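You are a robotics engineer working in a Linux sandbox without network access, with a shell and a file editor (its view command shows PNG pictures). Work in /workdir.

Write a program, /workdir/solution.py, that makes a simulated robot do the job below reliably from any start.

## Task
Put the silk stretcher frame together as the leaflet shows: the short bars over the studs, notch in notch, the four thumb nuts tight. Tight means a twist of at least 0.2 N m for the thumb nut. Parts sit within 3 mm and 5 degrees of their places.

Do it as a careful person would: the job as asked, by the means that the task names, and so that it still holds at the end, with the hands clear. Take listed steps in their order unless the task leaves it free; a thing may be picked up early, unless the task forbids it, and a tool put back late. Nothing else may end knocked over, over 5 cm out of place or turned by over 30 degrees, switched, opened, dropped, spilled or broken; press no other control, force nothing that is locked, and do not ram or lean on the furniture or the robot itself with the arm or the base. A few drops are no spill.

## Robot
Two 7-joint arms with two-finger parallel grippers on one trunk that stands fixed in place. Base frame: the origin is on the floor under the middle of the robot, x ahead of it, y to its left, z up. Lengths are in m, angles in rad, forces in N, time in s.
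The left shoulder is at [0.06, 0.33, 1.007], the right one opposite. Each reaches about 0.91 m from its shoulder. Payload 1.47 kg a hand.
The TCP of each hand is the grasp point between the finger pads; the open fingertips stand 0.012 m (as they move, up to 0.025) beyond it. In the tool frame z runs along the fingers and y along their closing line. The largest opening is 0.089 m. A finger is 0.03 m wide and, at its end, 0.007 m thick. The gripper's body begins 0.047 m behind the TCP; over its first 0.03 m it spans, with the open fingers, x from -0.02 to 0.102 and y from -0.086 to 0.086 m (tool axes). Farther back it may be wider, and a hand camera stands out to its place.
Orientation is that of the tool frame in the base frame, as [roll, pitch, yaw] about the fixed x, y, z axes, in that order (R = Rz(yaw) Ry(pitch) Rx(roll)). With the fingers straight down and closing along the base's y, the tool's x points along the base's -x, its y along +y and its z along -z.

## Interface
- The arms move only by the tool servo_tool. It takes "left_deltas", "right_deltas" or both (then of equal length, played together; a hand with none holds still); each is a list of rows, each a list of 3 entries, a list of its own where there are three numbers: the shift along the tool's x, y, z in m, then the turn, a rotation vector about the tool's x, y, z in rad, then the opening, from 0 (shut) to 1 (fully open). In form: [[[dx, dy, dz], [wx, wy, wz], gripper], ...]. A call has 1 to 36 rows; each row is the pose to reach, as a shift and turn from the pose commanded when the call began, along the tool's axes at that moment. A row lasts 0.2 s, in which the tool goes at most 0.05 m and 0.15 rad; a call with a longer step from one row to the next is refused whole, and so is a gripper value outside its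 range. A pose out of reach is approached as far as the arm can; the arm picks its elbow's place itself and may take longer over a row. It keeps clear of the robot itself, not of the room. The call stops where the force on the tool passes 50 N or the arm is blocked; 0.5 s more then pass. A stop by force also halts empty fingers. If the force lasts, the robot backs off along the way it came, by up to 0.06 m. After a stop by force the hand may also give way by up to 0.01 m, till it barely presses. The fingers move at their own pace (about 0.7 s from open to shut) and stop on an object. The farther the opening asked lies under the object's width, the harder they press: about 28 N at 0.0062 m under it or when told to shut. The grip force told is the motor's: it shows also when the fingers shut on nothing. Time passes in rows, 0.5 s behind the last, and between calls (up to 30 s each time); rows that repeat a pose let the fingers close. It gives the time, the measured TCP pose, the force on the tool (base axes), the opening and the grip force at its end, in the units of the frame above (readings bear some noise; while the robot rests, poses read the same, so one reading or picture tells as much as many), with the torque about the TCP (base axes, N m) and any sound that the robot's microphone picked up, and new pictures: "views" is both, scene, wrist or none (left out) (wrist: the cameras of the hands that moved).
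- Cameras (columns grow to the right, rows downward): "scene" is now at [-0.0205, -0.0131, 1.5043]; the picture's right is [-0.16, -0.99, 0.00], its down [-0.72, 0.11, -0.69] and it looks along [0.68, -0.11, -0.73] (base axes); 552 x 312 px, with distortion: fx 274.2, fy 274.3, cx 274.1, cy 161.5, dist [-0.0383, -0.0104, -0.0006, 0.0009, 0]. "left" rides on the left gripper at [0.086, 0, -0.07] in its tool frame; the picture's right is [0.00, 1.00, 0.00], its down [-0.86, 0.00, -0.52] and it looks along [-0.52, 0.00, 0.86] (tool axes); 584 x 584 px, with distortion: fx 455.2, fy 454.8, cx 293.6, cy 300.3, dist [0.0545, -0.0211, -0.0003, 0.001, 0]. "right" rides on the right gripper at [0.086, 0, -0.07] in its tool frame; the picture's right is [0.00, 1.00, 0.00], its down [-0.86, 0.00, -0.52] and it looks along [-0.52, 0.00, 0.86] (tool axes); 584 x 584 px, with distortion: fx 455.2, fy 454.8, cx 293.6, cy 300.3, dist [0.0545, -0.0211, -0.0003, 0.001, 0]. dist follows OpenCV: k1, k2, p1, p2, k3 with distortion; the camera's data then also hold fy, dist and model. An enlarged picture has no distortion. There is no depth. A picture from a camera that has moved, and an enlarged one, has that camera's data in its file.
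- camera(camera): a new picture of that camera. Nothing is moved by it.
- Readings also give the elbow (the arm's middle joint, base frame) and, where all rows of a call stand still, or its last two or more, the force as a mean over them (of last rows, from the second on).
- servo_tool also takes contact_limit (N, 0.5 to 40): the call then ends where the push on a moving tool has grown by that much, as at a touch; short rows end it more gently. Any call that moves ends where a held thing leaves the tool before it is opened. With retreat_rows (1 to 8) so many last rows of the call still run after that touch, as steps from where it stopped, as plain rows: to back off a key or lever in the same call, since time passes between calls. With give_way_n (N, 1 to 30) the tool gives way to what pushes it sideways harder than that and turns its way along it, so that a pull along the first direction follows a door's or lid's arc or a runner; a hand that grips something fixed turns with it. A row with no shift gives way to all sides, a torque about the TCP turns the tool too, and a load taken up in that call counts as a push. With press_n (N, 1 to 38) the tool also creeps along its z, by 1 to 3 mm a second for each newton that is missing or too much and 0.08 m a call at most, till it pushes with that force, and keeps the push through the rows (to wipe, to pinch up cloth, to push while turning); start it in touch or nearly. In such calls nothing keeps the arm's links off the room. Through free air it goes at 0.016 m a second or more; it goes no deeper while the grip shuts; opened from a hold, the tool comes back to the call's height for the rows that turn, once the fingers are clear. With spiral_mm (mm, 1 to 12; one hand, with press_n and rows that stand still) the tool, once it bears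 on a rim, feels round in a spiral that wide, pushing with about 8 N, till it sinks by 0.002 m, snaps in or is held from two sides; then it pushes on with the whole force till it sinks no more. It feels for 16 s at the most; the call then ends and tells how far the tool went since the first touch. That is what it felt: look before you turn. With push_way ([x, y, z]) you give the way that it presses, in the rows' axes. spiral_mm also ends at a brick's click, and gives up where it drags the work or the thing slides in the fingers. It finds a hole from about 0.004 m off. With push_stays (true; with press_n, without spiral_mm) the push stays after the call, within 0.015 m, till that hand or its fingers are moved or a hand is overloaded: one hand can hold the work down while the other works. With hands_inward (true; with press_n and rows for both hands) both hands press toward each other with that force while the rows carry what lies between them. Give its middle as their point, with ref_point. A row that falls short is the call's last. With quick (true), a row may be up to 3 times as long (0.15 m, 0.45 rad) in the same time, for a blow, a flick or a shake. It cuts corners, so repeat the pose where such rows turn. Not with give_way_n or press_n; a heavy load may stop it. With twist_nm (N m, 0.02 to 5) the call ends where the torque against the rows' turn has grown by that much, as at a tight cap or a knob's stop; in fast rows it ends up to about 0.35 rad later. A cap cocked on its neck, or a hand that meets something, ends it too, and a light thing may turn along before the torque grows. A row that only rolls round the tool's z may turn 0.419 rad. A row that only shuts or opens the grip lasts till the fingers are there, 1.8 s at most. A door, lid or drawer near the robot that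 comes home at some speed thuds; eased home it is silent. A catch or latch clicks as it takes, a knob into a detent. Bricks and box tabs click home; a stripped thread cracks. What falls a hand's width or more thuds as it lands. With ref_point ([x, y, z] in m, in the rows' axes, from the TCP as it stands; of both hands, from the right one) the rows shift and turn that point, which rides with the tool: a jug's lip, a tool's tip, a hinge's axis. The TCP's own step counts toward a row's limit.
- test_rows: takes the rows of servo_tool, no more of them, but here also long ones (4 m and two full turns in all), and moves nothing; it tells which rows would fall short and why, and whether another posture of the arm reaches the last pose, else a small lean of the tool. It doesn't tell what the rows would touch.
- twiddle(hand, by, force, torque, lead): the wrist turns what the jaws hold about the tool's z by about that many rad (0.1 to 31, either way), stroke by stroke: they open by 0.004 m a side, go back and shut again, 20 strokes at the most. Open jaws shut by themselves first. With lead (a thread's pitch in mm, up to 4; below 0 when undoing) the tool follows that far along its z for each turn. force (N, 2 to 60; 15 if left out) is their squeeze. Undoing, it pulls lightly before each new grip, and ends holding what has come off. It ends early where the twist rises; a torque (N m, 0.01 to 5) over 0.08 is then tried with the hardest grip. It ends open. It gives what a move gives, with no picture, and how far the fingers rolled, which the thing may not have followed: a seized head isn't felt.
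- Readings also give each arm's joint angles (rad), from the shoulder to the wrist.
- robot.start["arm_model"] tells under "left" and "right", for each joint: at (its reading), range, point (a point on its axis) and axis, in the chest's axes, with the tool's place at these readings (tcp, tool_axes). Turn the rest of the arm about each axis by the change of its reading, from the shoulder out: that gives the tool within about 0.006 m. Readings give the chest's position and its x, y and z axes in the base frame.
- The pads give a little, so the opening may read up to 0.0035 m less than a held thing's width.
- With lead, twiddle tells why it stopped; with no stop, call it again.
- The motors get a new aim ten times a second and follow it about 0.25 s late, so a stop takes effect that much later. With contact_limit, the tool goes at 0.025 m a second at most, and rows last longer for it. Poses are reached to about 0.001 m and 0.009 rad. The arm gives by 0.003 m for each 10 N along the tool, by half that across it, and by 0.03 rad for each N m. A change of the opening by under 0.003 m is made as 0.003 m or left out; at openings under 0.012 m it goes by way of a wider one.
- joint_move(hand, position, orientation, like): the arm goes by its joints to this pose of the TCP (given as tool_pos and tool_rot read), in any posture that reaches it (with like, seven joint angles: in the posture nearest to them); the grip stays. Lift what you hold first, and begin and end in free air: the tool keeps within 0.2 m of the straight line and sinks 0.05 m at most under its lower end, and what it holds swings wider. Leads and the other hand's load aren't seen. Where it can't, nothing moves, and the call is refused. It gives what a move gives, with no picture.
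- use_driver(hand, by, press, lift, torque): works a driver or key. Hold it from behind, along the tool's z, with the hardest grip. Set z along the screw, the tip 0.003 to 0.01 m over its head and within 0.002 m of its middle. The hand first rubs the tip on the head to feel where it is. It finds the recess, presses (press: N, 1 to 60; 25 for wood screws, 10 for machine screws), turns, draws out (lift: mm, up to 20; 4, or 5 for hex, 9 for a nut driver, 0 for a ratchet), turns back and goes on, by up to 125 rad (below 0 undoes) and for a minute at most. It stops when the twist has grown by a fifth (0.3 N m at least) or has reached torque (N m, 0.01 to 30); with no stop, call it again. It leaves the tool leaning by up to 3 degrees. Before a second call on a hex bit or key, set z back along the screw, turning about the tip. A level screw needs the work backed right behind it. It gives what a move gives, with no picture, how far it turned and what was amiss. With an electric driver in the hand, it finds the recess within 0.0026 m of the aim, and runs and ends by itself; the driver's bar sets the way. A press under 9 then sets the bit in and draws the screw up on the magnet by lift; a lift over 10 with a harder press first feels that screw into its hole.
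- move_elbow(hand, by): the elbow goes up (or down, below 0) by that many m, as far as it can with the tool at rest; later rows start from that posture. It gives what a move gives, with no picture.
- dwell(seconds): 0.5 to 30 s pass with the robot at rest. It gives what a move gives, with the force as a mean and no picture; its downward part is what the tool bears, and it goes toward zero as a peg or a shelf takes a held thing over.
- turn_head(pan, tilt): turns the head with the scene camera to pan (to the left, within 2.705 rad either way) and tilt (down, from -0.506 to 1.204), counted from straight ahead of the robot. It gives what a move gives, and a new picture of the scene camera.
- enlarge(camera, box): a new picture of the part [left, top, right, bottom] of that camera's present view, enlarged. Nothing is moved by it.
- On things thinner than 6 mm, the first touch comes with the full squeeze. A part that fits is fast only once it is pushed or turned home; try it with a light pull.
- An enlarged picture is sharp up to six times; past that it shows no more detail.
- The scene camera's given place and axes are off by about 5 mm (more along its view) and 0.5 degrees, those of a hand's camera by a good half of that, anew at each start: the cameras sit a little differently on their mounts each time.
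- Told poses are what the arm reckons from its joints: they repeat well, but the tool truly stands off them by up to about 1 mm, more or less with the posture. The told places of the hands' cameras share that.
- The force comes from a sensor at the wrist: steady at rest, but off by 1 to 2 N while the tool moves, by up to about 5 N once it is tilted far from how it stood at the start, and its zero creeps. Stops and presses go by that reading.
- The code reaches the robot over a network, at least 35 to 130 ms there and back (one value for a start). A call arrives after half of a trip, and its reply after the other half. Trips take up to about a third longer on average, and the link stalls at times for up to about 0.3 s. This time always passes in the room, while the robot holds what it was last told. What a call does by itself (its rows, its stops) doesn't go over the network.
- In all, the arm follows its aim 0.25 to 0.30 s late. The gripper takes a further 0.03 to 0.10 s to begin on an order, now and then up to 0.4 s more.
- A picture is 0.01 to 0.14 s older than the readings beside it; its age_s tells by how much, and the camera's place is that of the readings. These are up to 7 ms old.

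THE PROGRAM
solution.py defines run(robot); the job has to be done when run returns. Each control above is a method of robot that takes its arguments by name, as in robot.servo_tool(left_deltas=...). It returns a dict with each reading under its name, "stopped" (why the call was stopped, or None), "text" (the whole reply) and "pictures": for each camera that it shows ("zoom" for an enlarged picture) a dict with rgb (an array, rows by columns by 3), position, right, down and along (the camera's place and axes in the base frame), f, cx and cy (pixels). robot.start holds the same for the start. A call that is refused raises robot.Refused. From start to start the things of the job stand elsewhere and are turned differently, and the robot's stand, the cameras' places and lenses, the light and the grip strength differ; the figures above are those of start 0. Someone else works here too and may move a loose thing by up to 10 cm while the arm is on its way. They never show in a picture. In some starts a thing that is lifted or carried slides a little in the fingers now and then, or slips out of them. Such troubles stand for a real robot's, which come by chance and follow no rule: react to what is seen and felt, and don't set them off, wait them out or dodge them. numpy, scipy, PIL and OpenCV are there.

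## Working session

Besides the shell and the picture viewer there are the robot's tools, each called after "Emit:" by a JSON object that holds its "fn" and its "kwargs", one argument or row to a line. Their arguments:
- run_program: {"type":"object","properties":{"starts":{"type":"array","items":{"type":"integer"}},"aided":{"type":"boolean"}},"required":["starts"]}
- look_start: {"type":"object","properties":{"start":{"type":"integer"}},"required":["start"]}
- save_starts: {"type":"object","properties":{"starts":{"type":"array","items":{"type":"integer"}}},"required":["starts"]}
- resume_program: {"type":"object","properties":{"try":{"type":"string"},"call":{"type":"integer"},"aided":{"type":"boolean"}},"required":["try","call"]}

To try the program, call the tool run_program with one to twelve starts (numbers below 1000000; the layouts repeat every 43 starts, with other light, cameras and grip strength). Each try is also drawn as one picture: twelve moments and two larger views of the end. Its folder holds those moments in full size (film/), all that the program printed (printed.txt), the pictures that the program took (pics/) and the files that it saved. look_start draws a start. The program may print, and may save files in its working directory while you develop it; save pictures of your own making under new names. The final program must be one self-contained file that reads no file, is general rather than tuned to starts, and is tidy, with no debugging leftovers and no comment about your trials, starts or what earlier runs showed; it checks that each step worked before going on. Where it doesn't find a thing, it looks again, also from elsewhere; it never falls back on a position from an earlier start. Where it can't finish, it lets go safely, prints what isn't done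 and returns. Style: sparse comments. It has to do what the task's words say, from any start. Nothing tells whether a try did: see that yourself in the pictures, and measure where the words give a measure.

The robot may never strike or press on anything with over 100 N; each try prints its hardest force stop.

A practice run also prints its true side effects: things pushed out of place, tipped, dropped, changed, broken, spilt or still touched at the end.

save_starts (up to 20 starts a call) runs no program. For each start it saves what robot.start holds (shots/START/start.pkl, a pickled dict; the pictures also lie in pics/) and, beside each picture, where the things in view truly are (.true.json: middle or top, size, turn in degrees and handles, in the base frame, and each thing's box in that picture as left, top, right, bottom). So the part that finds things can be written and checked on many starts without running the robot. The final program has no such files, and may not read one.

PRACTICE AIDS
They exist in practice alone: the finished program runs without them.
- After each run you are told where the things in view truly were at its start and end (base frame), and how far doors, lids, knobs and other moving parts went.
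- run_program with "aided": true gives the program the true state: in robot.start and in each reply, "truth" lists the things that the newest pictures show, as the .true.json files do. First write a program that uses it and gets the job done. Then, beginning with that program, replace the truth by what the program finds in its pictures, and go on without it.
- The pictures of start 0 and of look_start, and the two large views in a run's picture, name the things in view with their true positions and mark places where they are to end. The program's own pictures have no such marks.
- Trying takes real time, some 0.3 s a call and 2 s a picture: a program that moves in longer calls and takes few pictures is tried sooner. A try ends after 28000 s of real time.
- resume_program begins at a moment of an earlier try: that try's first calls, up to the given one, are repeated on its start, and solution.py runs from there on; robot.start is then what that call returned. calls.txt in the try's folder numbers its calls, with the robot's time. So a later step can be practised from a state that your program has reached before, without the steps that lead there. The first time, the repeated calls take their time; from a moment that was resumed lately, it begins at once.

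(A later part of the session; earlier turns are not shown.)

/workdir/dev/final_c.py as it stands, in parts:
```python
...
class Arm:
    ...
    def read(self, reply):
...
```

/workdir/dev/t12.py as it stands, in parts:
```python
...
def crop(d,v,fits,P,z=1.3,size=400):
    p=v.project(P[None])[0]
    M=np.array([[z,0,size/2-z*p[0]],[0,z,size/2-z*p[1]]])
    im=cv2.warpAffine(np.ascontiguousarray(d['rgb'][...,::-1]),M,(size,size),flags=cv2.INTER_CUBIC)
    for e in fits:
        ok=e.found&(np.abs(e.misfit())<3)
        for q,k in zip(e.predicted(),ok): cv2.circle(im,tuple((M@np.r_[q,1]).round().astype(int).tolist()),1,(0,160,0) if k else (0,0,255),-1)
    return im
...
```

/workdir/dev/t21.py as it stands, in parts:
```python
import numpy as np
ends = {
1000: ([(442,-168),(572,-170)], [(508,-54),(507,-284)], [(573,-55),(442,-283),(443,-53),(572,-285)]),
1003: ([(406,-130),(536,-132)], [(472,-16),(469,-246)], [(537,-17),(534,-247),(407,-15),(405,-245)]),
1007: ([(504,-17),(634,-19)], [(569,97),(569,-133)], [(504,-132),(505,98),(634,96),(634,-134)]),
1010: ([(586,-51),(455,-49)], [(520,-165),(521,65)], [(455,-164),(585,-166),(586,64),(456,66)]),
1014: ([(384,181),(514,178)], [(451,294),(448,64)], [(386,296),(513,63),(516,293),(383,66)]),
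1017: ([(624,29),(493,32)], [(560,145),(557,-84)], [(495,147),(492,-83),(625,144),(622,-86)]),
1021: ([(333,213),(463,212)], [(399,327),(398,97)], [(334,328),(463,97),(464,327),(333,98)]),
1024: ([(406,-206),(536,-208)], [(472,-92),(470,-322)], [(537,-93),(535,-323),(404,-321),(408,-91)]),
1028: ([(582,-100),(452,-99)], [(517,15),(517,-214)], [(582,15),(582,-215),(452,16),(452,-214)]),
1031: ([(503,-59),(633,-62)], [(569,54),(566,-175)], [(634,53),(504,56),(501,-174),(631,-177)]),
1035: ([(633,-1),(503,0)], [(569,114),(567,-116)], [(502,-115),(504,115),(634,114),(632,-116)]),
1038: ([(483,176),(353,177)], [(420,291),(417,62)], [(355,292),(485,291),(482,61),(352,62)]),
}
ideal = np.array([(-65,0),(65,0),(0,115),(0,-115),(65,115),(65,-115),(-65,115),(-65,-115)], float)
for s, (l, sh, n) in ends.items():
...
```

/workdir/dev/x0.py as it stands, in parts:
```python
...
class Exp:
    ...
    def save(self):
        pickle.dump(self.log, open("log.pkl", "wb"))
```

Emit:
{"fn": "run_program", "kwargs": {
  "starts": [7011,7014,7017,7019,7021,7024,7027,7030,7033,7036,7039,7050]
}}

```text
start 7011: the program ran to its end; ended at 866 s after 413 calls; force stops 0; side effects: none; picture: runs/052_start7011/film.png
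truly, at the start (base frame, m): long frame bar middle [0.537, -0.117, 0.914], turned -83.0 degrees; long frame bar middle [0.45, -0.162, 0.914], turned -93.0 degrees; short frame bar middle [0.459, 0.075, 0.909], turned 6.0 degrees; short frame bar middle [0.335, -0.187, 0.909], turned -93.0 degrees; thumb nut middle [0.348, 0.236, 0.907], turned 67.0 degrees; thumb nut middle [0.575, -0.369, 0.907], turned -174.0 degrees; thumb nut middle [0.339, 0.139, 0.907], turned -6.0 degrees; thumb nut middle [0.39, -0.174, 0.907], turned -81.0 degrees; frame leaflet middle [0.699, -0.2, 1.02], turned -90.0 degrees
truly, at the end (base frame, m): long frame bar middle [0.485, -0.118, 0.914], turned -90.0 degrees; long frame bar middle [0.356, -0.118, 0.914], turned -90.0 degrees; short frame bar middle [0.421, -0.003, 0.909], turned 0.0 degrees; short frame bar middle [0.42, -0.233, 0.909], turned -180.0 degrees; thumb nut middle [0.485, -0.003, 0.925], turned 121.0 degrees; thumb nut middle [0.356, -0.003, 0.925], turned 86.0 degrees; thumb nut middle [0.355, -0.233, 0.925], turned 84.0 degrees; thumb nut middle [0.485, -0.233, 0.925], turned -25.0 degrees
The frame is together and its four thumb nuts are tight.

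start 7014: the program ran to its end; ended at 786 s after 373 calls; force stops 0; side effects: none; picture: runs/052_start7014/film.png
truly, at the start (base frame, m): long frame bar middle [0.535, -0.172, 0.914], turned -81.0 degrees; long frame bar middle [0.427, -0.199, 0.914], turned 91.0 degrees; short frame bar middle [0.517, 0.016, 0.909], turned 5.0 degrees; short frame bar middle [0.475, -0.406, 0.909], turned -9.0 degrees; thumb nut middle [0.579, 0.111, 0.907], turned 99.0 degrees; thumb nut middle [0.542, -0.475, 0.907], turned -107.0 degrees; thumb nut middle [0.478, 0.105, 0.907], turned 112.0 degrees; thumb nut middle [0.45, -0.475, 0.907], turned -8.0 degrees; frame leaflet middle [0.749, -0.25, 1.02], turned -90.0 degrees
truly, at the end (base frame, m): long frame bar middle [0.535, -0.181, 0.914], turned -90.0 degrees; long frame bar middle [0.405, -0.181, 0.914], turned 90.0 degrees; short frame bar middle [0.47, -0.066, 0.909], turned 0.0 degrees; short frame bar middle [0.47, -0.295, 0.909], turned 0.0 degrees; thumb nut middle [0.405, -0.066, 0.925], turned -53.0 degrees; thumb nut middle [0.535, -0.296, 0.925], turned -10.0 degrees; thumb nut middle [0.535, -0.066, 0.925], turned 180.0 degrees; thumb nut middle [0.406, -0.296, 0.925], turned 135.0 degrees
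The frame is together and its four thumb nuts are tight.

start 7017: the program ran to its end; ended at 773 s after 360 calls; force stops 0; side effects: none; picture: runs/052_start7017/film.png
truly, at the start (base frame, m): long frame bar middle [0.564, -0.176, 0.914], turned -97.0 degrees; long frame bar middle [0.464, -0.206, 0.914], turned -83.0 degrees; short frame bar middle [0.525, 0.08, 0.909], turned -139.0 degrees; short frame bar middle [0.535, -0.437, 0.909], turned -4.0 degrees; thumb nut middle [0.404, -0.014, 0.907], turned 152.0 degrees; thumb nut middle [0.387, -0.253, 0.907], turned -26.0 degrees; thumb nut middle [0.537, 0.191, 0.907], turned 136.0 degrees; thumb nut middle [0.365, -0.432, 0.907], turned 113.0 degrees
truly, at the end (base frame, m): long frame bar middle [0.533, -0.199, 0.914], turned -90.0 degrees; long frame bar middle [0.404, -0.199, 0.914], turned -90.0 degrees; short frame bar middle [0.468, -0.084, 0.909], turned 180.0 degrees; short frame bar middle [0.468, -0.314, 0.909], turned 0.0 degrees; thumb nut middle [0.404, -0.314, 0.925], turned -169.0 degrees; thumb nut middle [0.404, -0.084, 0.925], turned 96.0 degrees; thumb nut middle [0.533, -0.084, 0.925], turned -165.0 degrees; thumb nut middle [0.533, -0.314, 0.925], turned -153.0 degrees
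The frame is together and its four thumb nuts are tight.

start 7019: the program ran to its end; ended at 897 s after 415 calls; force stops 0; side effects: none; picture: runs/052_start7019/film.png
truly, at the start (base frame, m): long frame bar middle [0.522, -0.13, 0.914], turned -94.0 degrees; long frame bar middle [0.411, -0.148, 0.914], turned -88.0 degrees; short frame bar middle [0.448, 0.076, 0.909], turned -8.0 degrees; short frame bar middle [0.436, -0.345, 0.909], turned 8.0 degrees; thumb nut middle [0.455, 0.139, 0.907], turned 101.0 degrees; thumb nut middle [0.462, -0.038, 0.907], turned -75.0 degrees; thumb nut middle [0.342, 0.175, 0.907], turned 131.0 degrees; thumb nut middle [0.632, -0.41, 0.907], turned 180.0 degrees; frame leaflet middle [0.699, -0.2, 1.02], turned -90.0 degrees
truly, at the end (base frame, m): long frame bar middle [0.357, -0.119, 0.914], turned -91.0 degrees; long frame bar middle [0.487, -0.122, 0.914], turned -91.0 degrees; short frame bar middle [0.424, -0.005, 0.909], turned -1.0 degrees; short frame bar middle [0.421, -0.235, 0.909], turned -1.0 degrees; thumb nut middle [0.489, -0.007, 0.925], turned -85.0 degrees; thumb nut middle [0.359, -0.004, 0.925], turned 53.0 degrees; thumb nut middle [0.486, -0.237, 0.925], turned 158.0 degrees; thumb nut middle [0.355, -0.234, 0.925], turned 50.0 degrees
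Setback: the thumb nut slipped out of the fingers.
The frame is together and its four thumb nuts are tight.

start 7021: the program ran to its end; ended at 835 s after 376 calls; force stops 0; side effects: none; picture: runs/052_start7021/film.png
truly, at the start (base frame, m): long frame bar middle [0.529, -0.154, 0.914], turned -90.0 degrees; long frame bar middle [0.435, -0.179, 0.914], turned -86.0 degrees; short frame bar middle [0.36, 0.011, 0.909], turned -101.0 degrees; short frame bar middle [0.481, -0.385, 0.909], turned 6.0 degrees; thumb nut middle [0.316, -0.214, 0.907], turned 53.0 degrees; thumb nut middle [0.351, -0.464, 0.907], turned -42.0 degrees; thumb nut middle [0.432, 0.037, 0.907], turned -123.0 degrees; thumb nut middle [0.339, -0.276, 0.907], turned -52.0 degrees; frame leaflet middle [0.699, -0.25, 1.02], turned -90.0 degrees
truly, at the end (base frame, m): long frame bar middle [0.356, 0.222, 0.914], turned -91.0 degrees; long frame bar middle [0.486, 0.221, 0.914], turned -91.0 degrees; short frame bar middle [0.422, 0.336, 0.909], turned 0.0 degrees; short frame bar middle [0.419, 0.106, 0.909], turned 0.0 degrees; thumb nut middle [0.357, 0.337, 0.925], turned -122.0 degrees; thumb nut middle [0.354, 0.107, 0.925], turned 122.0 degrees; thumb nut middle [0.487, 0.336, 0.925], turned -2.0 degrees; thumb nut middle [0.484, 0.106, 0.925], turned 57.0 degrees
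The frame is together and its four thumb nuts are tight.

start 7024: the program ran to its end; ended at 947 s after 448 calls; force stops 0; side effects: none; picture: runs/052_start7024/film.png
truly, at the start (base frame, m): long frame bar middle [0.673, -0.054, 0.914], turned -83.0 degrees; long frame bar middle [0.565, -0.062, 0.914], turned -92.0 degrees; short frame bar middle [0.565, 0.157, 0.909], turned -3.0 degrees; short frame bar middle [0.494, -0.181, 0.909], turned -90.0 degrees; thumb nut middle [0.679, 0.268, 0.907], turned 113.0 degrees; thumb nut middle [0.525, -0.32, 0.907], turned 141.0 degrees; thumb nut middle [0.702, 0.212, 0.907], turned -93.0 degrees; thumb nut middle [0.603, -0.29, 0.907], turned -76.0 degrees
truly, at the end (base frame, m): long frame bar middle [0.636, -0.039, 0.914], turned -91.0 degrees; long frame bar middle [0.506, -0.037, 0.914], turned -91.0 degrees; short frame bar middle [0.572, 0.077, 0.909], turned -1.0 degrees; short frame bar middle [0.569, -0.153, 0.909], turned 179.0 degrees; thumb nut middle [0.638, 0.076, 0.925], turned -142.0 degrees; thumb nut middle [0.635, -0.154, 0.925], turned -126.0 degrees; thumb nut middle [0.504, -0.152, 0.925], turned 139.0 degrees; thumb nut middle [0.507, 0.078, 0.925], turned 46.0 degrees
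Setback: the short bar slipped out of the fingers.
Setback: the thumb nut slipped out of the fingers.
The frame is together and its four thumb nuts are tight.

start 7027: the program ran to its end; ended at 909 s after 436 calls; force stops 0; side effects: none; picture: runs/052_start7027/film.png
truly, at the start (base frame, m): long frame bar middle [0.651, -0.037, 0.914], turned -93.0 degrees; long frame bar middle [0.574, -0.054, 0.914], turned -93.0 degrees; short frame bar middle [0.518, 0.029, 0.909], turned -87.0 degrees; short frame bar middle [0.57, -0.247, 0.909], turned 0.0 degrees; thumb nut middle [0.545, 0.247, 0.907], turned 104.0 degrees; thumb nut middle [0.485, -0.347, 0.907], turned 133.0 degrees; thumb nut middle [0.552, 0.17, 0.907], turned -126.0 degrees; thumb nut middle [0.668, -0.332, 0.907], turned 174.0 degrees
truly, at the end (base frame, m): long frame bar middle [0.502, -0.02, 0.914], turned -90.0 degrees; long frame bar middle [0.632, -0.021, 0.914], turned -90.0 degrees; short frame bar middle [0.568, 0.095, 0.909], turned -1.0 degrees; short frame bar middle [0.567, -0.135, 0.909], turned 0.0 degrees; thumb nut middle [0.502, 0.095, 0.925], turned -153.0 degrees; thumb nut middle [0.632, -0.136, 0.925], turned -130.0 degrees; thumb nut middle [0.633, 0.094, 0.925], turned -57.0 degrees; thumb nut middle [0.501, -0.135, 0.925], turned -57.0 degrees
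Setback: the thumb nut slipped out of the fingers.
Setback: the thumb nut slipped out of the fingers.
The frame is together and its four thumb nuts are tight.

start 7030: the program ran to its end; ended at 829 s after 374 calls; force stops 0; side effects: none; picture: runs/052_start7030/film.png
truly, at the start (base frame, m): long frame bar middle [0.622, -0.008, 0.914], turned 94.0 degrees; long frame bar middle [0.561, -0.092, 0.914], turned -89.0 degrees; short frame bar middle [0.52, 0.296, 0.909], turned -92.0 degrees; short frame bar middle [0.469, -0.121, 0.909], turned -114.0 degrees; thumb nut middle [0.654, 0.242, 0.907], turned 108.0 degrees; thumb nut middle [0.434, -0.269, 0.907], turned -9.0 degrees; thumb nut middle [0.558, 0.139, 0.907], turned -15.0 degrees; thumb nut middle [0.537, -0.277, 0.907], turned -157.0 degrees
truly, at the end (base frame, m): long frame bar middle [0.582, -0.053, 0.914], turned 89.0 degrees; long frame bar middle [0.452, -0.051, 0.914], turned -91.0 degrees; short frame bar middle [0.514, -0.167, 0.909], turned -1.0 degrees; short frame bar middle [0.519, 0.063, 0.909], turned -1.0 degrees; thumb nut middle [0.449, -0.166, 0.925], turned -35.0 degrees; thumb nut middle [0.579, -0.168, 0.925], turned 71.0 degrees; thumb nut middle [0.584, 0.062, 0.925], turned 52.0 degrees; thumb nut middle [0.454, 0.064, 0.925], turned -34.0 degrees
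The frame is together and its four thumb nuts are tight.

start 7033: the program ran to its end; ended at 948 s after 439 calls; force stops 0; side effects: none; picture: runs/052_start7033/film.png
truly, at the start (base frame, m): long frame bar middle [0.633, -0.213, 0.914], turned -88.0 degrees; long frame bar middle [0.547, -0.247, 0.914], turned -86.0 degrees; short frame bar middle [0.567, 0.029, 0.909], turned 15.0 degrees; short frame bar middle [0.447, -0.237, 0.909], turned -77.0 degrees; thumb nut middle [0.437, -0.054, 0.907], turned -52.0 degrees; thumb nut middle [0.532, -0.493, 0.907], turned -137.0 degrees; thumb nut middle [0.65, 0.1, 0.907], turned 71.0 degrees; thumb nut middle [0.681, -0.443, 0.907], turned 105.0 degrees
truly, at the end (base frame, m): long frame bar middle [0.576, 0.069, 0.914], turned -90.0 degrees; long frame bar middle [0.445, 0.068, 0.914], turned -90.0 degrees; short frame bar middle [0.51, 0.184, 0.909], turned 0.0 degrees; short frame bar middle [0.511, -0.046, 0.909], turned -179.0 degrees; thumb nut middle [0.446, -0.047, 0.925], turned 33.0 degrees; thumb nut middle [0.576, -0.046, 0.925], turned -15.0 degrees; thumb nut middle [0.575, 0.184, 0.925], turned 57.0 degrees; thumb nut middle [0.444, 0.183, 0.925], turned 15.0 degrees
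Setback: a thumb nut is not where it should be.
The frame is together and its four thumb nuts are tight.

start 7036: the program ran to its end; ended at 943 s after 454 calls; force stops 0; side effects: none; picture: runs/052_start7036/film.png
truly, at the start (base frame, m): long frame bar middle [0.696, -0.132, 0.914], turned 94.0 degrees; long frame bar middle [0.54, -0.154, 0.914], turned 106.0 degrees; short frame bar middle [0.502, 0.107, 0.909], turned 120.0 degrees; short frame bar middle [0.59, -0.335, 0.909], turned 0.0 degrees; thumb nut middle [0.64, 0.234, 0.907], turned 131.0 degrees; thumb nut middle [0.491, -0.416, 0.907], turned 14.0 degrees; thumb nut middle [0.685, 0.087, 0.907], turned 55.0 degrees; thumb nut middle [0.683, -0.38, 0.907], turned 101.0 degrees
truly, at the end (base frame, m): long frame bar middle [0.494, -0.09, 0.914], turned 90.0 degrees; long frame bar middle [0.624, -0.092, 0.914], turned 90.0 degrees; short frame bar middle [0.56, 0.024, 0.909], turned 180.0 degrees; short frame bar middle [0.558, -0.206, 0.909], turned 0.0 degrees; thumb nut middle [0.494, 0.025, 0.925], turned -141.0 degrees; thumb nut middle [0.493, -0.205, 0.925], turned 158.0 degrees; thumb nut middle [0.625, 0.023, 0.925], turned -118.0 degrees; thumb nut middle [0.623, -0.207, 0.925], turned -149.0 degrees
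Setback: the fingers met something beside a short bar.
Setback: the long bar slipped out of the fingers.
Setback: the short bar slipped out of the fingers.
The frame is together and its four thumb nuts are tight.

start 7039: the program ran to its end; ended at 872 s after 417 calls; force stops 0; side effects: none; picture: runs/052_start7039/film.png
truly, at the start (base frame, m): long frame bar middle [0.527, -0.036, 0.914], turned -96.0 degrees; long frame bar middle [0.443, 0.026, 0.914], turned -98.0 degrees; short frame bar middle [0.442, 0.322, 0.909], turned 34.0 degrees; short frame bar middle [0.455, -0.25, 0.909], turned -13.0 degrees; thumb nut middle [0.372, 0.027, 0.907], turned -94.0 degrees; thumb nut middle [0.339, -0.04, 0.907], turned -97.0 degrees; thumb nut middle [0.374, 0.078, 0.907], turned 43.0 degrees; thumb nut middle [0.564, -0.326, 0.907], turned 89.0 degrees; frame leaflet middle [0.699, -0.1, 1.02], turned -90.0 degrees
truly, at the end (base frame, m): long frame bar middle [0.483, -0.162, 0.914], turned -91.0 degrees; long frame bar middle [0.354, -0.16, 0.914], turned -91.0 degrees; short frame bar middle [0.417, -0.276, 0.909], turned 179.0 degrees; short frame bar middle [0.42, -0.046, 0.909], turned 0.0 degrees; thumb nut middle [0.356, -0.045, 0.925], turned 45.0 degrees; thumb nut middle [0.482, -0.277, 0.925], turned -13.0 degrees; thumb nut middle [0.485, -0.047, 0.925], turned 140.0 degrees; thumb nut middle [0.351, -0.275, 0.925], turned -140.0 degrees
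The frame is together and its four thumb nuts are tight.

start 7050: the program ran to its end; ended at 2209 s after 1247 calls; force stops 0; side effects: none; picture: runs/052_start7050/film.png
truly, at the start (base frame, m): long frame bar middle [0.552, -0.122, 0.914], turned -89.0 degrees; long frame bar middle [0.476, -0.129, 0.914], turned -94.0 degrees; short frame bar middle [0.32, 0.121, 0.909], turned -98.0 degrees; short frame bar middle [0.396, -0.178, 0.909], turned -96.0 degrees; thumb nut middle [0.341, -0.036, 0.907], turned 68.0 degrees; thumb nut middle [0.392, -0.333, 0.907], turned -45.0 degrees; thumb nut middle [0.434, 0.074, 0.907], turned 22.0 degrees; thumb nut middle [0.329, -0.392, 0.907], turned -2.0 degrees; frame leaflet middle [0.699, -0.2, 1.02], turned -90.0 degrees
truly, at the end (base frame, m): long frame bar middle [0.486, 0.151, 0.914], turned -90.0 degrees; long frame bar middle [0.356, 0.152, 0.914], turned -91.0 degrees; short frame bar middle [0.422, 0.266, 0.909], turned -1.0 degrees; short frame bar middle [0.42, 0.037, 0.909], turned 180.0 degrees; thumb nut middle [0.486, 0.266, 0.925], turned -130.0 degrees; thumb nut middle [0.485, 0.036, 0.925], turned 65.0 degrees; thumb nut middle [0.357, 0.267, 0.925], turned 165.0 degrees; thumb nut middle [0.354, 0.037, 0.925], turned 151.0 degrees
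Setback: the short bar slipped out of the fingers.
Setback: the short bar slipped out of the fingers.
Setback: the long bars do not come to lie parallel.
Setback: the long bars do not come to lie parallel.
Setback: the long bars do not come to lie parallel.
Setback: the long bars do not come to lie parallel.
Setback: the long bars do not come to lie parallel.
The frame is together and its four thumb nuts are tight.
```

```bash
cd /workdir; python - <<'E'
import re
s=open('dev/t21.py').read()
new='''ends = {
7011: ([(485,-118),(356,-118)], [(421,-3),(420,-233)], [(485,-3),(356,-3),(355,-233),(485,-233)]),
7014: ([(535,-181),(405,-181)], [(470,-66),(470,-295)], [(405,-66),(535,-296),(535,-66),(406,-296)]),
7017: ([(533,-199),(404,-199)], [(468,-84),(468,-314)], [(404,-314),(404,-84),(533,-84),(533,-314)]),
7019: ([(357,-119),(487,-122)], [(424,-5),(421,-235)], [(489,-7),(359,-4),(486,-237),(355,-234)]),
7021: ([(356,222),(486,221)], [(422,336),(419,106)], [(357,337),(354,107),(487,336),(484,106)]),
7024: ([(636,-39),(506,-37)], [(572,77),(569,-153)], [(638,76),(635,-154),(504,-152),(507,78)]),
7027: ([(502,-20),(632,-21)], [(568,95),(567,-135)], [(502,95),(632,-136),(633,94),(501,-135)]),
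7030: ([(582,-53),(452,-51)], [(514,-167),(519,63)], [(449,-166),(579,-168),(584,62),(454,64)]),
7033: ([(576,69),(445,68)], [(510,184),(511,-46)], [(446,-47),(576,-46),(575,184),(444,183)]),
7036: ([(494,-90),(624,-92)], [(560,24),(558,-206)], [(494,25),(493,-205),(625,23),(623,-207)]),
7039: ([(483,-162),(354,-160)], [(417,-276),(420,-46)], [(356,-45),(482,-277),(485,-47),(351,-275)]),
7050: ([(486,151),(356,152)], [(422,266),(420,37)], [(486,266),(485,36),(357,267),(354,37)]),
}
ideal'''
s=re.sub(r'ends = \{.*?\}\nideal',new,s,flags=re.S)
open('dev/t22.py','w').write(s)
from PIL import Image, ImageDraw
st=[7011,7014,7017,7019,7021,7024,7027,7030,7033,7036,7039,7050]
M=Image.new('RGB',(640*3,360*4))
for i,k in enumerate(st):
    im=Image.open(f'runs/052_start{k}/film.png').convert('RGB').crop((0,620,640,980))
    ImageDraw.Draw(im).text((5,340),str(k),fill=(255,255,0))
    M.paste(im,((i%3)*640,(i//3)*360))
M.save('dev/ends052.png')
E
python dev/t22.py; ls runs/052_start7050 runs/052_start7050/film; ls runs/052_start7050/pics | wc -l; cmp solution.py dev/final_c.py && echo same
```

```text
7011 worst offset from an ideal frame on either long bar: 1.6 mm
7014 worst offset from an ideal frame on either long bar: 1.0 mm
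7017 worst offset from an ideal frame on either long bar: 1.0 mm
7019 worst offset from an ideal frame on either long bar: 1.4 mm
7021 worst offset from an ideal frame on either long bar: 1.0 mm
7024 worst offset from an ideal frame on either long bar: 0.6 mm
7027 worst offset from an ideal frame on either long bar: 0.9 mm
7030 worst offset from an ideal frame on either long bar: 1.0 mm
7033 worst offset from an ideal frame on either long bar: 1.6 mm
7036 worst offset from an ideal frame on either long bar: 1.5 mm
7039 worst offset from an ideal frame on either long bar: 1.7 mm
7050 worst offset from an ideal frame on either long bar: 1.6 mm
runs/052_start7050:
calls.txt
film
film.png
pics
printed.txt
solution.py

runs/052_start7050/film:
00_0s.png
01_57s.png
02_120s.png
03_193s.png
04_307s.png
05_479s.png
06_739s.png
07_909s.png
08_1121s.png
09_1382s.png
10_1798s.png
11_2209s.png
598
same
```

View /workdir/dev/ends052.png

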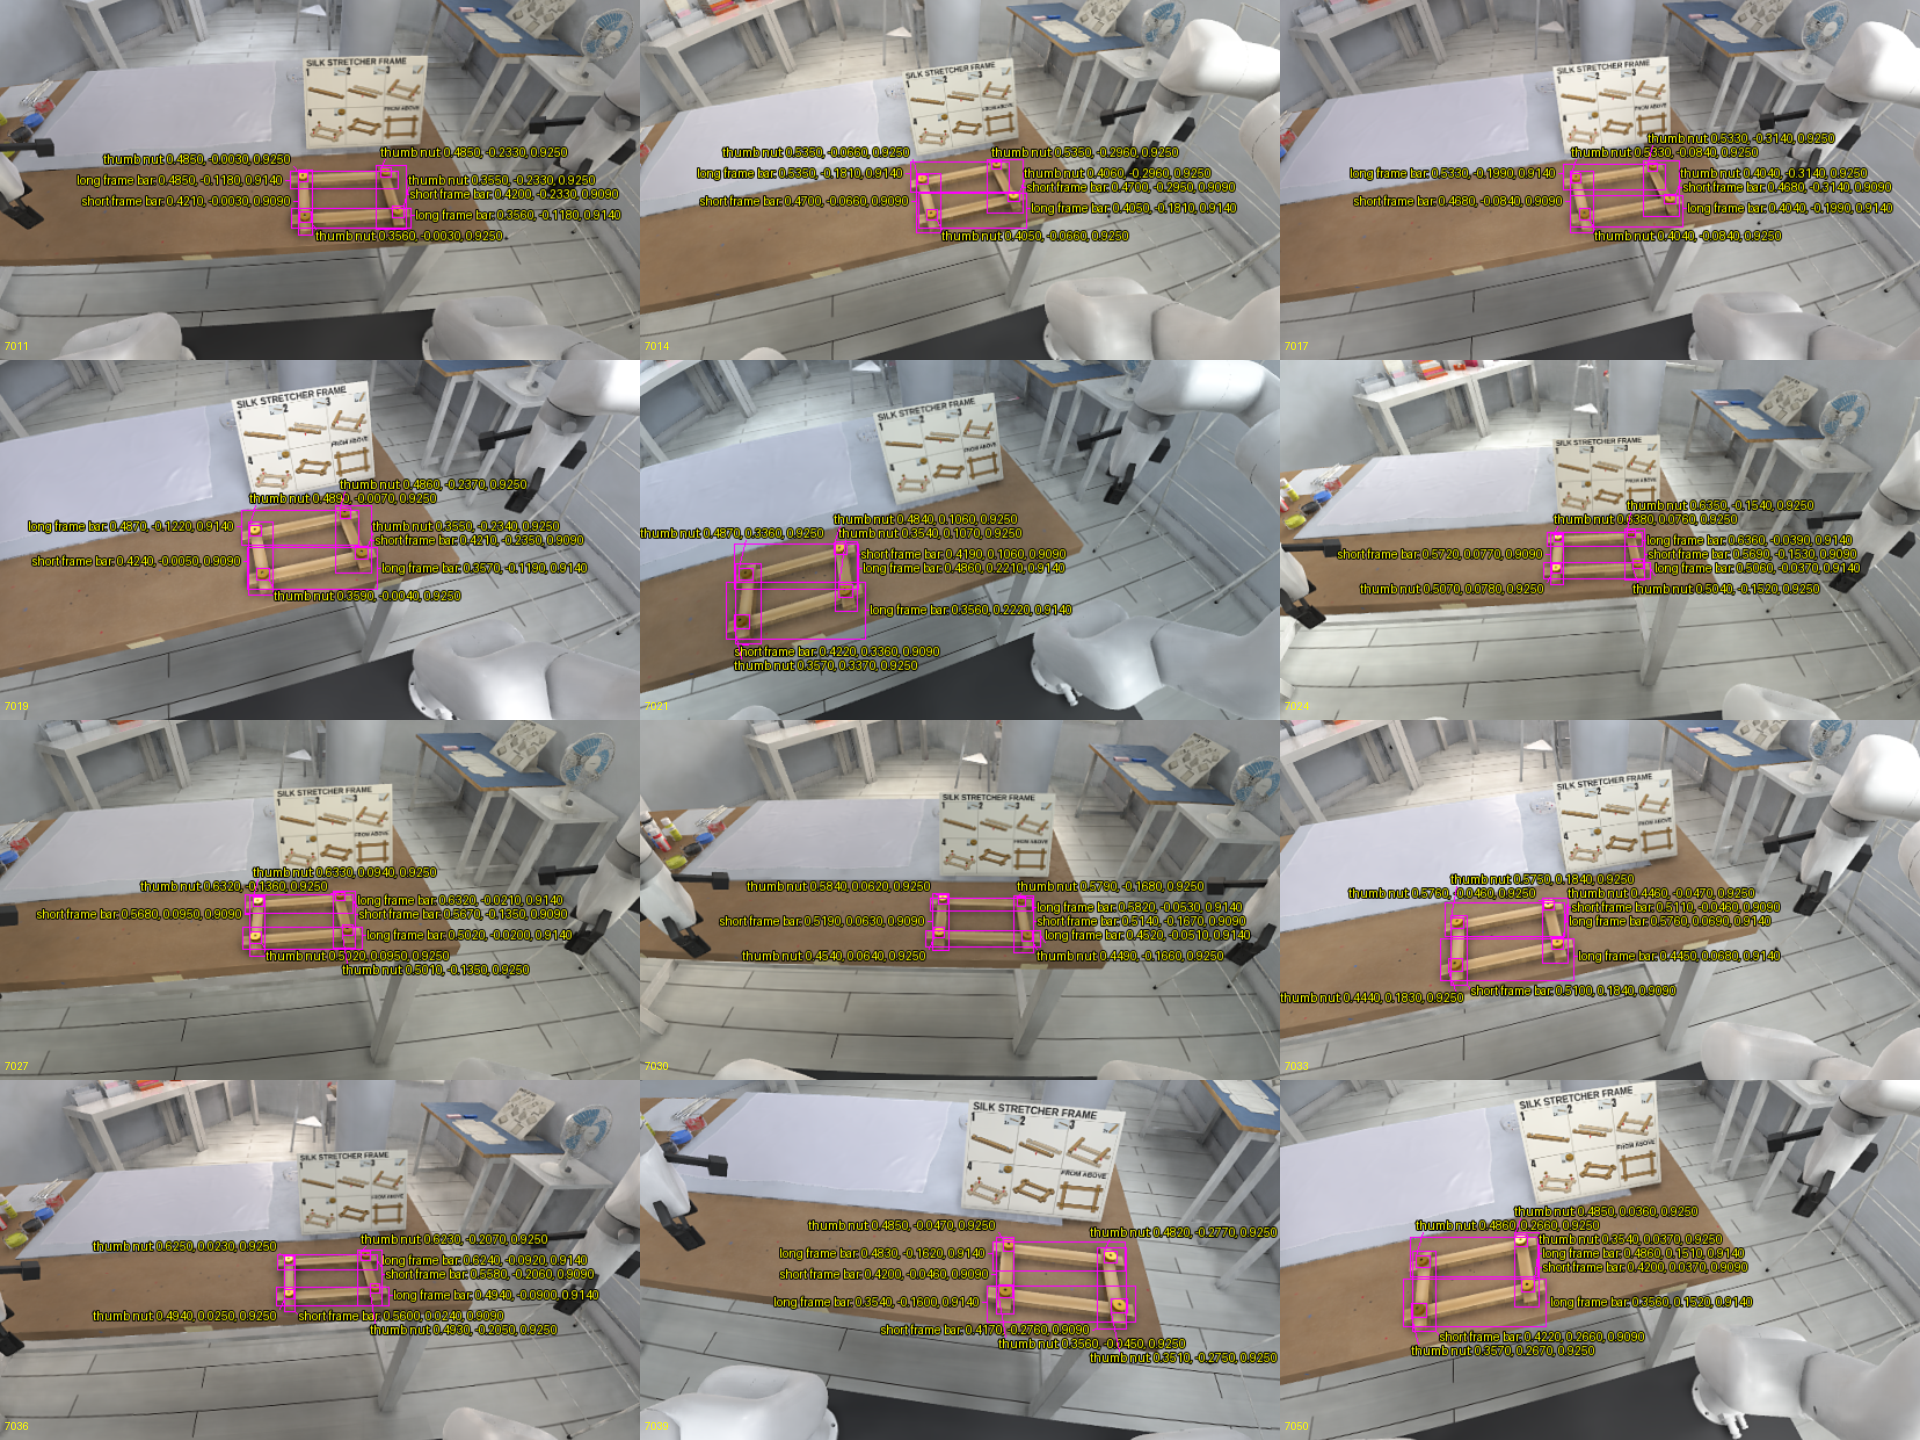

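View /workdir/runs/052_start7050/film.png

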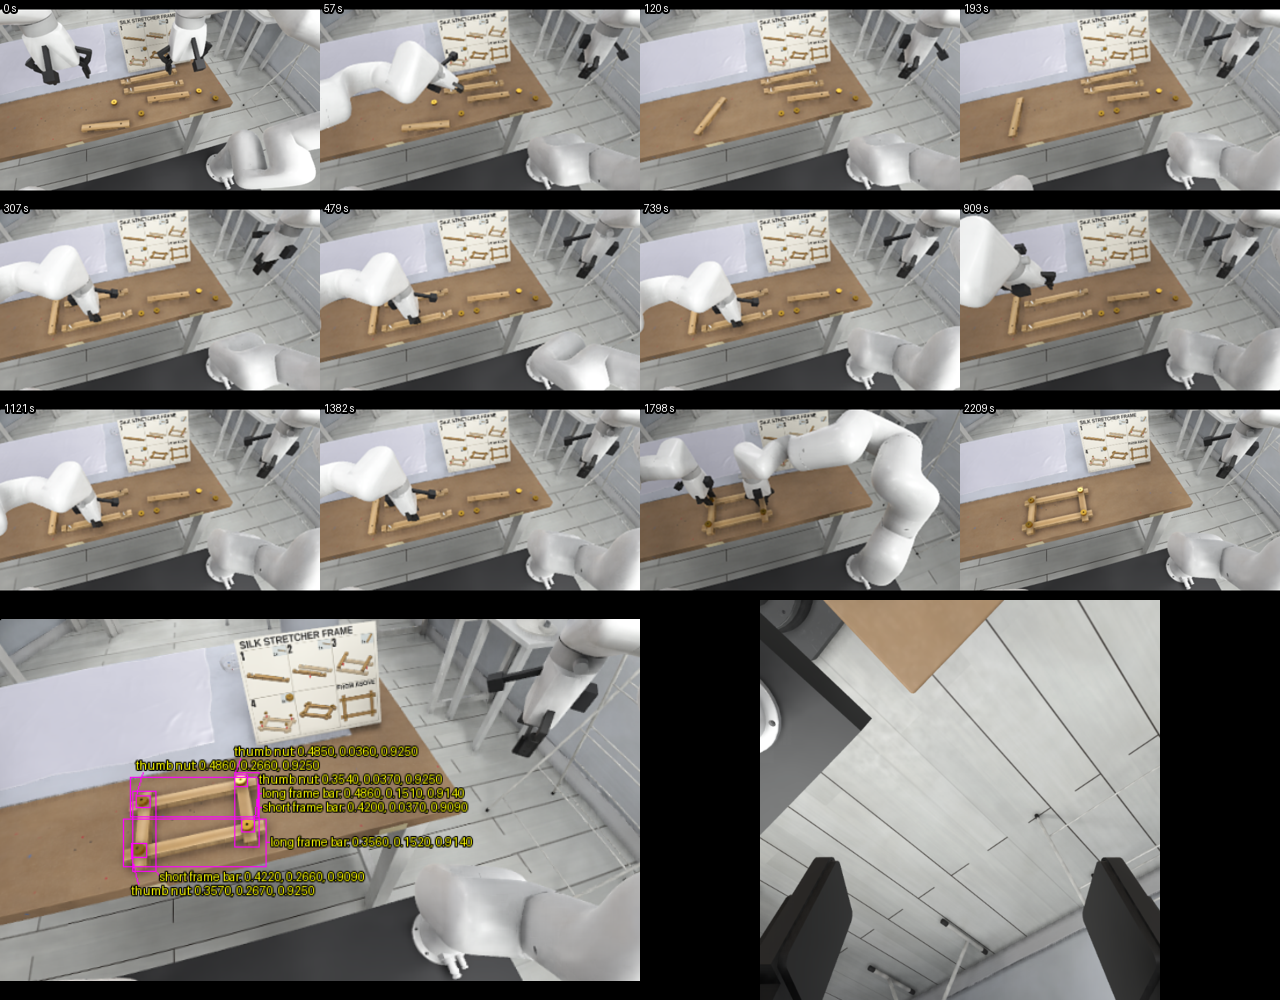

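```bash
cd /workdir; grep -n "parallel" solution.py; grep -n "^def \|^class \|^    def " solution.py | sed -n 1,220p | awk -F'[(:]' '{printf "%s:%s; ", $1, $2} END {print ""}'
```

```text
1625:        raise Setback("the long bars do not come to lie parallel")
55:class Setback; 59:def turn; 63:def rot_z; 67:def wrap; 71:def heading; 75:def tool_axes; 80:def apart; 85:def nearest; 89:def without; 97:class Part; 98:    def __init__; 108:    def copy; 111:    def axes; 115:    def point; 118:    def heights; 128:    def is_perched; 133:    def put; 138:    def rest_at; 143:    def square_to; 151:    def settle; 160:    def distance; 168:    def joints; 172:    def rim; 182:def ring; 187:class View; 190:    def __init__; 210:    def camera; 214:    def project; 226:    def sees; 235:    def at_level; 241:def sample; 247:def edge_rows; 254:def flank_outline; 272:def bar_outline; 274:    def line; 312:def nut_outline; 314:    def silhouette; 344:class Edges; 347:    def __init__; 363:    def predicted; 366:    def drop; 374:    def snap; 393:    def misfit; 396:    def support; 404:def adjust; 406:    def shift; 410:    def residuals; 432:def search; 450:def locate; 466:class Grid; 473:    def lookup; 478:    def depth; 483:    def flatten; 492:    def mosaic; 499:class Board; 502:    def __init__; 516:    def margin; 519:    def room; 524:def peaks; 530:def bar_candidates; 552:def ring_mean; 558:def disc_candidates; 566:def brassiness; 572:def credibility; 581:def borne_out; 589:def most_telling; 593:def best_fit; 597:def fit_freely; 607:def credible; 612:def flat_bar_fits; 617:def upright_nut_fits; 621:def admit; 623:    def coincides; 632:def lacks; 636:def flat_parts; 644:def still_there; 652:def bar_hints; 663:def bar_guesses; 677:def nut_hints; 691:def nut_guesses; 706:def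 make_out; 723:def calibrate; 744:class Arm; 747:    def __init__; 761:    def read; 779:    def bearing; 782:    def yaw_for; 785:    def wrist_angle; 788:    def unwound; 792:    def spare_reach; 799:    def reaches; 802:    def look; 808:    def row; 811:    def servo; 825:    def follow; 849:    def gets_to; 854:    def go; 858:    def raise_elbow; 867:    def is_twisted; 871:    def untwist; 882:    def rise_to; 886:    def lower; 892:    def press; 900:    def weigh; 904:    def set_opening; 908:    def hold; 914:    def pose_for; 922:    def release; 934:def shortfall; 938:def foot_point; 945:def grip_point; 952:def clearance; 956:def obstacles; 963:class Site; 966:    def __init__; 973:    def distance; 977:    def has_in_lane; 980:    def targets; 984:class Planner; 987:    def __init__; 990:    def choose_site; 998:    def site_cost; 1015:    def stance; 1035:    def picks; 1045:    def ease; 1048:    def complete; 1058:    def delivery; 1067:    def flexibility; 1071:    def spots; 1082:    def spot_cost; 1085:    def detour; 1102:    def tipping; 1122:    def safety; 1126:    def way_in; 1140:    def way_out; 1151:def rolls; 1157:def is_askew; 1162:def misplacement; 1168:class Job; 1169:    def __init__; 1177:    def of; 1180:    def studs; 1183:    def is_mounted; 1191:    def mounted; 1194:    def loose; 1197:    def frame; 1200:    def seat_near; 1205:    def partner_of; 1210:    def frame_site; 1213:    def free_seats; 1217:    def reserved; 1223:    def left_to_do; 1231:    def route; 1255:    def park; 1260:    def travel; 1269:    def find_bench; 1279:    def tour; 1290:    def survey; 1316:    def confirm; 1322:    def examine; 1337:    def get_bearings; 1348:    def calibrate; 1365:    def expect; 1372:    def measure_joint; 1380:    def measure_load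; 1396:    def inspect; 1407:    def close_on; 1426:    def take; 1439:    def lift; 1447:    def carry; 1458:    def put_down; 1464:    def let_go; 1471:    def plan_aside; 1485:    def set_aside; 1505:    def make_room; 1514:    def point_at; 1527:    def drag; 1539:    def topple; 1550:    def plan_delivery; 1559:    def feel_onto_studs; 1582:    def unstack; 1594:    def clear_site; 1602:    def lay_long_bars; 1627:    def slide_to; 1635:    def seat_short_bar; 1647:    def upright_nuts; 1656:    def start_nut; 1674:    def hold_frame; 1678:    def measure_racking; 1691:    def square_frame; 1705:    def reach_round; 1727:    def loosen; 1733:    def tighten; 1749:    def pull_tight; 1763:    def turn_nuts; 1773:    def tighten_nuts; 1787:    def assemble; 1808:    def lay_down_load; 1824:    def free_hands; 1834:    def start_over; 1839:    def withdraw; 1845:def run; 
```

```bash
cd /workdir; sed -n 1,3p runs/052_start7050/calls.txt | cut -c1-300; awk 'NR>=175 && NR<=290' runs/052_start7050/calls.txt | cut -c1-170
```

```text
1 5.3 s servo_tool
2 7.3 s servo_tool
3 7.4 s camera
175 327.1 s servo_tool
176 327.2 s camera
177 328.5 s servo_tool
178 330.9 s servo_tool
179 332.0 s servo_tool
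180 332.0 s camera
181 333.1 s servo_tool
182 334.1 s servo_tool
183 335.8 s servo_tool
184 337.2 s servo_tool
185 341.0 s servo_tool
186 341.1 s camera
187 345.0 s servo_tool
188 345.1 s camera
189 346.4 s servo_tool
190 348.9 s servo_tool
191 350.4 s servo_tool
192 350.5 s camera
193 351.6 s servo_tool
194 352.6 s servo_tool
195 353.7 s servo_tool
196 354.7 s servo_tool
197 356.3 s servo_tool
198 360.2 s servo_tool
199 360.2 s camera
200 364.2 s servo_tool
201 364.3 s camera
202 365.6 s servo_tool
203 368.0 s servo_tool
204 369.0 s servo_tool
205 369.1 s camera
206 370.2 s servo_tool
207 371.2 s servo_tool
208 372.9 s servo_tool
209 377.3 s servo_tool
210 377.4 s camera
211 381.3 s servo_tool
212 381.4 s camera
213 382.7 s servo_tool
214 385.1 s servo_tool
215 386.1 s servo_tool
216 386.2 s camera
217 387.3 s servo_tool
218 388.3 s servo_tool
219 389.4 s servo_tool
220 390.4 s servo_tool
221 392.0 s servo_tool
222 393.6 s servo_tool
223 397.4 s servo_tool
224 397.5 s camera
225 401.4 s servo_tool
226 401.5 s camera
227 402.8 s servo_tool
228 405.2 s servo_tool
229 406.4 s servo_tool
230 406.5 s camera
231 407.6 s servo_tool
232 408.6 s servo_tool
233 409.7 s servo_tool
234 410.7 s servo_tool
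235 412.3 s servo_tool
236 413.4 s servo_tool
237 415.0 s servo_tool
238 418.2 s servo_tool
239 418.3 s camera
240 420.6 s servo_tool
241 420.6 s camera
242 425.9 s servo_tool
243 431.5 s servo_tool
244 431.6 s camera
245 433.9 s servo_tool
246 434.0 s camera
247 440.1 s servo_tool
248 444.7 s servo_tool
249 444.8 s camera
250 446.7 s servo_tool
251 446.8 s camera
252 455.2 s servo_tool
253 456.6 s servo_tool
254 456.7 s camera
255 460.6 s servo_tool
256 460.7 s camera
257 462.0 s servo_tool
258 464.4 s servo_tool
259 466.1 s servo_tool
260 466.2 s camera
261 467.3 s servo_tool
262 468.3 s servo_tool
263 470.0 s servo_tool
264 473.8 s servo_tool
265 473.9 s camera
266 477.8 s servo_tool
267 477.9 s camera
268 479.2 s servo_tool
269 481.6 s servo_tool
270 482.9 s servo_tool
271 482.9 s camera
272 484.0 s servo_tool
273 485.1 s servo_tool
274 486.7 s servo_tool
275 490.5 s servo_tool
276 490.6 s camera
277 494.5 s servo_tool
278 494.6 s camera
279 495.9 s servo_tool
280 498.3 s servo_tool
281 499.6 s servo_tool
282 499.6 s camera
283 500.7 s servo_tool
284 501.8 s servo_tool
285 503.4 s servo_tool
286 507.2 s servo_tool
287 507.3 s camera
288 511.6 s servo_tool
289 511.7 s camera
290 513.0 s servo_tool
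```

```bash
cd /workdir; sed -n 1,54p solution.py; sed -n 1150,1230p solution.py
```

```text
"""Assembles the silk stretcher frame: two long bars, two short bars, four thumb nuts."""
import contextlib
import itertools
from collections import namedtuple

import cv2
import numpy as np
from scipy import ndimage
from scipy.optimize import linear_sum_assignment
from scipy.spatial.transform import Rotation

# Parts (m). A part's frame lies under its middle, with x along a bar.
HALF_LENGTH = {"long": 0.15, "short": 0.10, "nut": 0.0135}
HEIGHT = {"long": 0.018, "short": 0.018, "nut": 0.015}
COUNT = {"long": 2, "short": 2, "nut": 4}
NAME = {"long": "long bar", "short": "short bar", "nut": "thumb nut"}
BARS = ("long", "short")
HALF_WIDTH = 0.014
HALF_NOTCH, EDGE_ROUNDING = 0.0145, 0.0002
STUD_AT, STUD_TOP, STUD_RADIUS = 0.115, 0.028, 0.003
HOLE_AT, HOLE_RADIUS = 0.065, 0.0038
JOINT_AT = {"long": STUD_AT, "short": HOLE_AT}
NUT_RADIUS, NUT_BORE = 0.0132, 0.00325
COLLAR_RADIUS, COLLAR_HEIGHT, COLLAR_BORE = 0.008, 0.005, 0.0035
THREAD_START, THREAD_LEAD = 0.0235, 0.001 / (2 * np.pi)
TWIST_NEEDED, TWIST_WANTED = 0.24, 0.3
# The least pull (N) that shows a corner of the frame hanging on the hand.
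FRAME_PULL = 0.8
# Angles (rad) by which the joints give, and by which the finished frame may be out of square.
NOTCH_PLAY, TIGHTENING_TWIST, RACKING_LIMIT = 0.012, 0.006, 0.017

# Heights count from the bench top. Its rough height serves until each arm has measured it.
BENCH_HEIGHT = 0.9
TRAVEL, FINGER_ROOM, EDGE_ROOM = 0.078, 0.019, 0.075
# Where the hands look from, in two rounds: beyond the bench's edge, outward, height, wrist angle.
STATIONS = (((0.07, 0.3, 0.25, -2.6), (0.07, 0.11, 0.25, -2.6)),
            ((0.13, 0.02, 0.2, -2.3), (0.15, 0.22, 0.2, -2.6), (0.12, 0.44, 0.22, 2.6)))
BOARD_COLOUR = np.array([160.0, 125.0, 95.0], np.float32)

# Robot
FULL_OPENING, LOOK_OPENING, STROKE_OPENING = 0.089, 0.055, 0.038
TIP_LENGTH = 0.0253
WRIST_BACK, WRIST_ASIDE, ARM_LENGTH = 0.247, 0.076, 0.649
WRIST_RANGE, GREATEST_LEAN, ELBOW_SWING = 2.7, 1.15, 0.16
CAMERA_AT = np.array([0.0863, 0.0, -0.07])
# Corners of the hand in its own axes, and the ground that the closed fingers need beside a part.
HAND = np.array([(x, way * y, z) for way in (1, -1) for x, y, z in (
    (0.015, 0.03, 0.02), (-0.015, 0.03, 0.02), (0.02, 0.068, -0.04), (-0.02, 0.068, -0.04), (0.035, 0.051, -0.08),
    (-0.035, 0.051, -0.08), (-0.06, 0.025, -0.1), (0.108, 0.022, -0.055), (0.06, 0.022, -0.06), (0.0, 0.05, -0.16))])
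FINGERS = np.array(list(itertools.product(np.linspace(-0.015, 0.015, 7), (-0.024, -0.019, -0.014, 0.014, 0.019, 0.024), [0.0])))
DOWN = np.diag([-1.0, 1.0, -1.0])
UP = np.array([0.0, 0.0, 1.0])



def rolls(start, end, opening):
    """Rows that set the grip and then roll the hand about its own axis, following the thread."""
    angles = np.linspace(start, end, int(np.ceil(abs(end - start) / 0.4)) + 1)
    return [[[0.0, 0.0, angle * THREAD_LEAD], [0.0, 0.0, angle], opening / FULL_OPENING] for angle in angles.tolist()]


def is_askew(part):
    """Whether it has to be turned over before it can be used."""
    return part.tilt > 0.1 if part.kind == "nut" else abs(part.roll) > 0.5


def misplacement(bar, target):
    """How far a long bar's studs are from the target's; a shift along the bar counts less."""
    gaps = [(nearest(bar.joints(), stud) - stud) @ target.axes() for stud in target.joints()]
    return np.abs(np.array(gaps) * [0.35, 1.0, 0.0]).max()


class Job:
    def __init__(self, robot):
        self.robot = robot
        self.arms = [Arm(robot, "left"), Arm(robot, "right")]
        self.board = self.planner = self.site = self.handled = None
        self.parts, self.tight, self.sidestep = [], [], np.zeros(3)

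    # What is known

    def of(self, kind):
        return [part for part in self.parts if part.kind == kind]

    def studs(self):
        return np.array([stud for bar in self.of("long") for stud in bar.joints()]).reshape(-1, 3)

    def is_mounted(self, part):
        """Whether a short bar or a nut sits on the studs."""
        if part.kind == "nut":
            holes, is_down = [part.pos], part.tilt < 0.1 and part.pos[2] < THREAD_START + 0.003
        else:
            holes, is_down = part.joints(), part.kind == "short" and not part.is_perched()
        return is_down and all((apart(self.studs(), hole) < 0.005).any() for hole in holes)

    def mounted(self, kind):
        return [part for part in self.of(kind) if self.is_mounted(part)]

    def loose(self, kind):
        return without(self.of(kind), *self.mounted(kind))

    def frame(self):
        return self.of("long") + self.mounted("short") + self.mounted("nut")

    def seat_near(self, point):
        """The place of the short bar at this end of the long bars."""
        one, other = (nearest(bar.joints(), point) for bar in self.of("long"))
        return Part("short", (one + other) / 2, np.arctan2(*(one - other)[1::-1]))

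    def partner_of(self, bar):
        """The place of the other long bar."""
        places = np.array([bar.point(0.0, way * 2 * HOLE_AT) for way in (1, -1)])
        return Part("long", nearest(places, self.site.centre), bar.yaw)

    def frame_site(self):
        return Site(*np.mean([bar.pos[:2] for bar in self.of("long")], axis=0))

    def free_seats(self):
        seats = [self.seat_near(end.pos) for end in self.site.ends]
        return [seat for seat in seats if all(apart(seat.pos, bar.pos) > 0.05 for bar in self.mounted("short"))]

    def reserved(self, part):
        """The ground that the part has to stay off while other bars are still to be laid."""
        if not self.site or part.kind == "long" or not without(self.loose("short"), part):
            return []
        return self.free_seats() if self.mounted("short") else [self.site]

    def left_to_do(self):
        nuts = self.mounted("nut")
        counts = {"short bars to seat": 2 - len(self.mounted("short")), "thumb nuts to put on": 4 - len(nuts),
                  "thumb nuts to tighten": 4 - sum(nut in self.tight for nut in nuts)}
        return ", ".join(f"{what}: {count}" for what, count in counts.items() if count)

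    # Moving about
```

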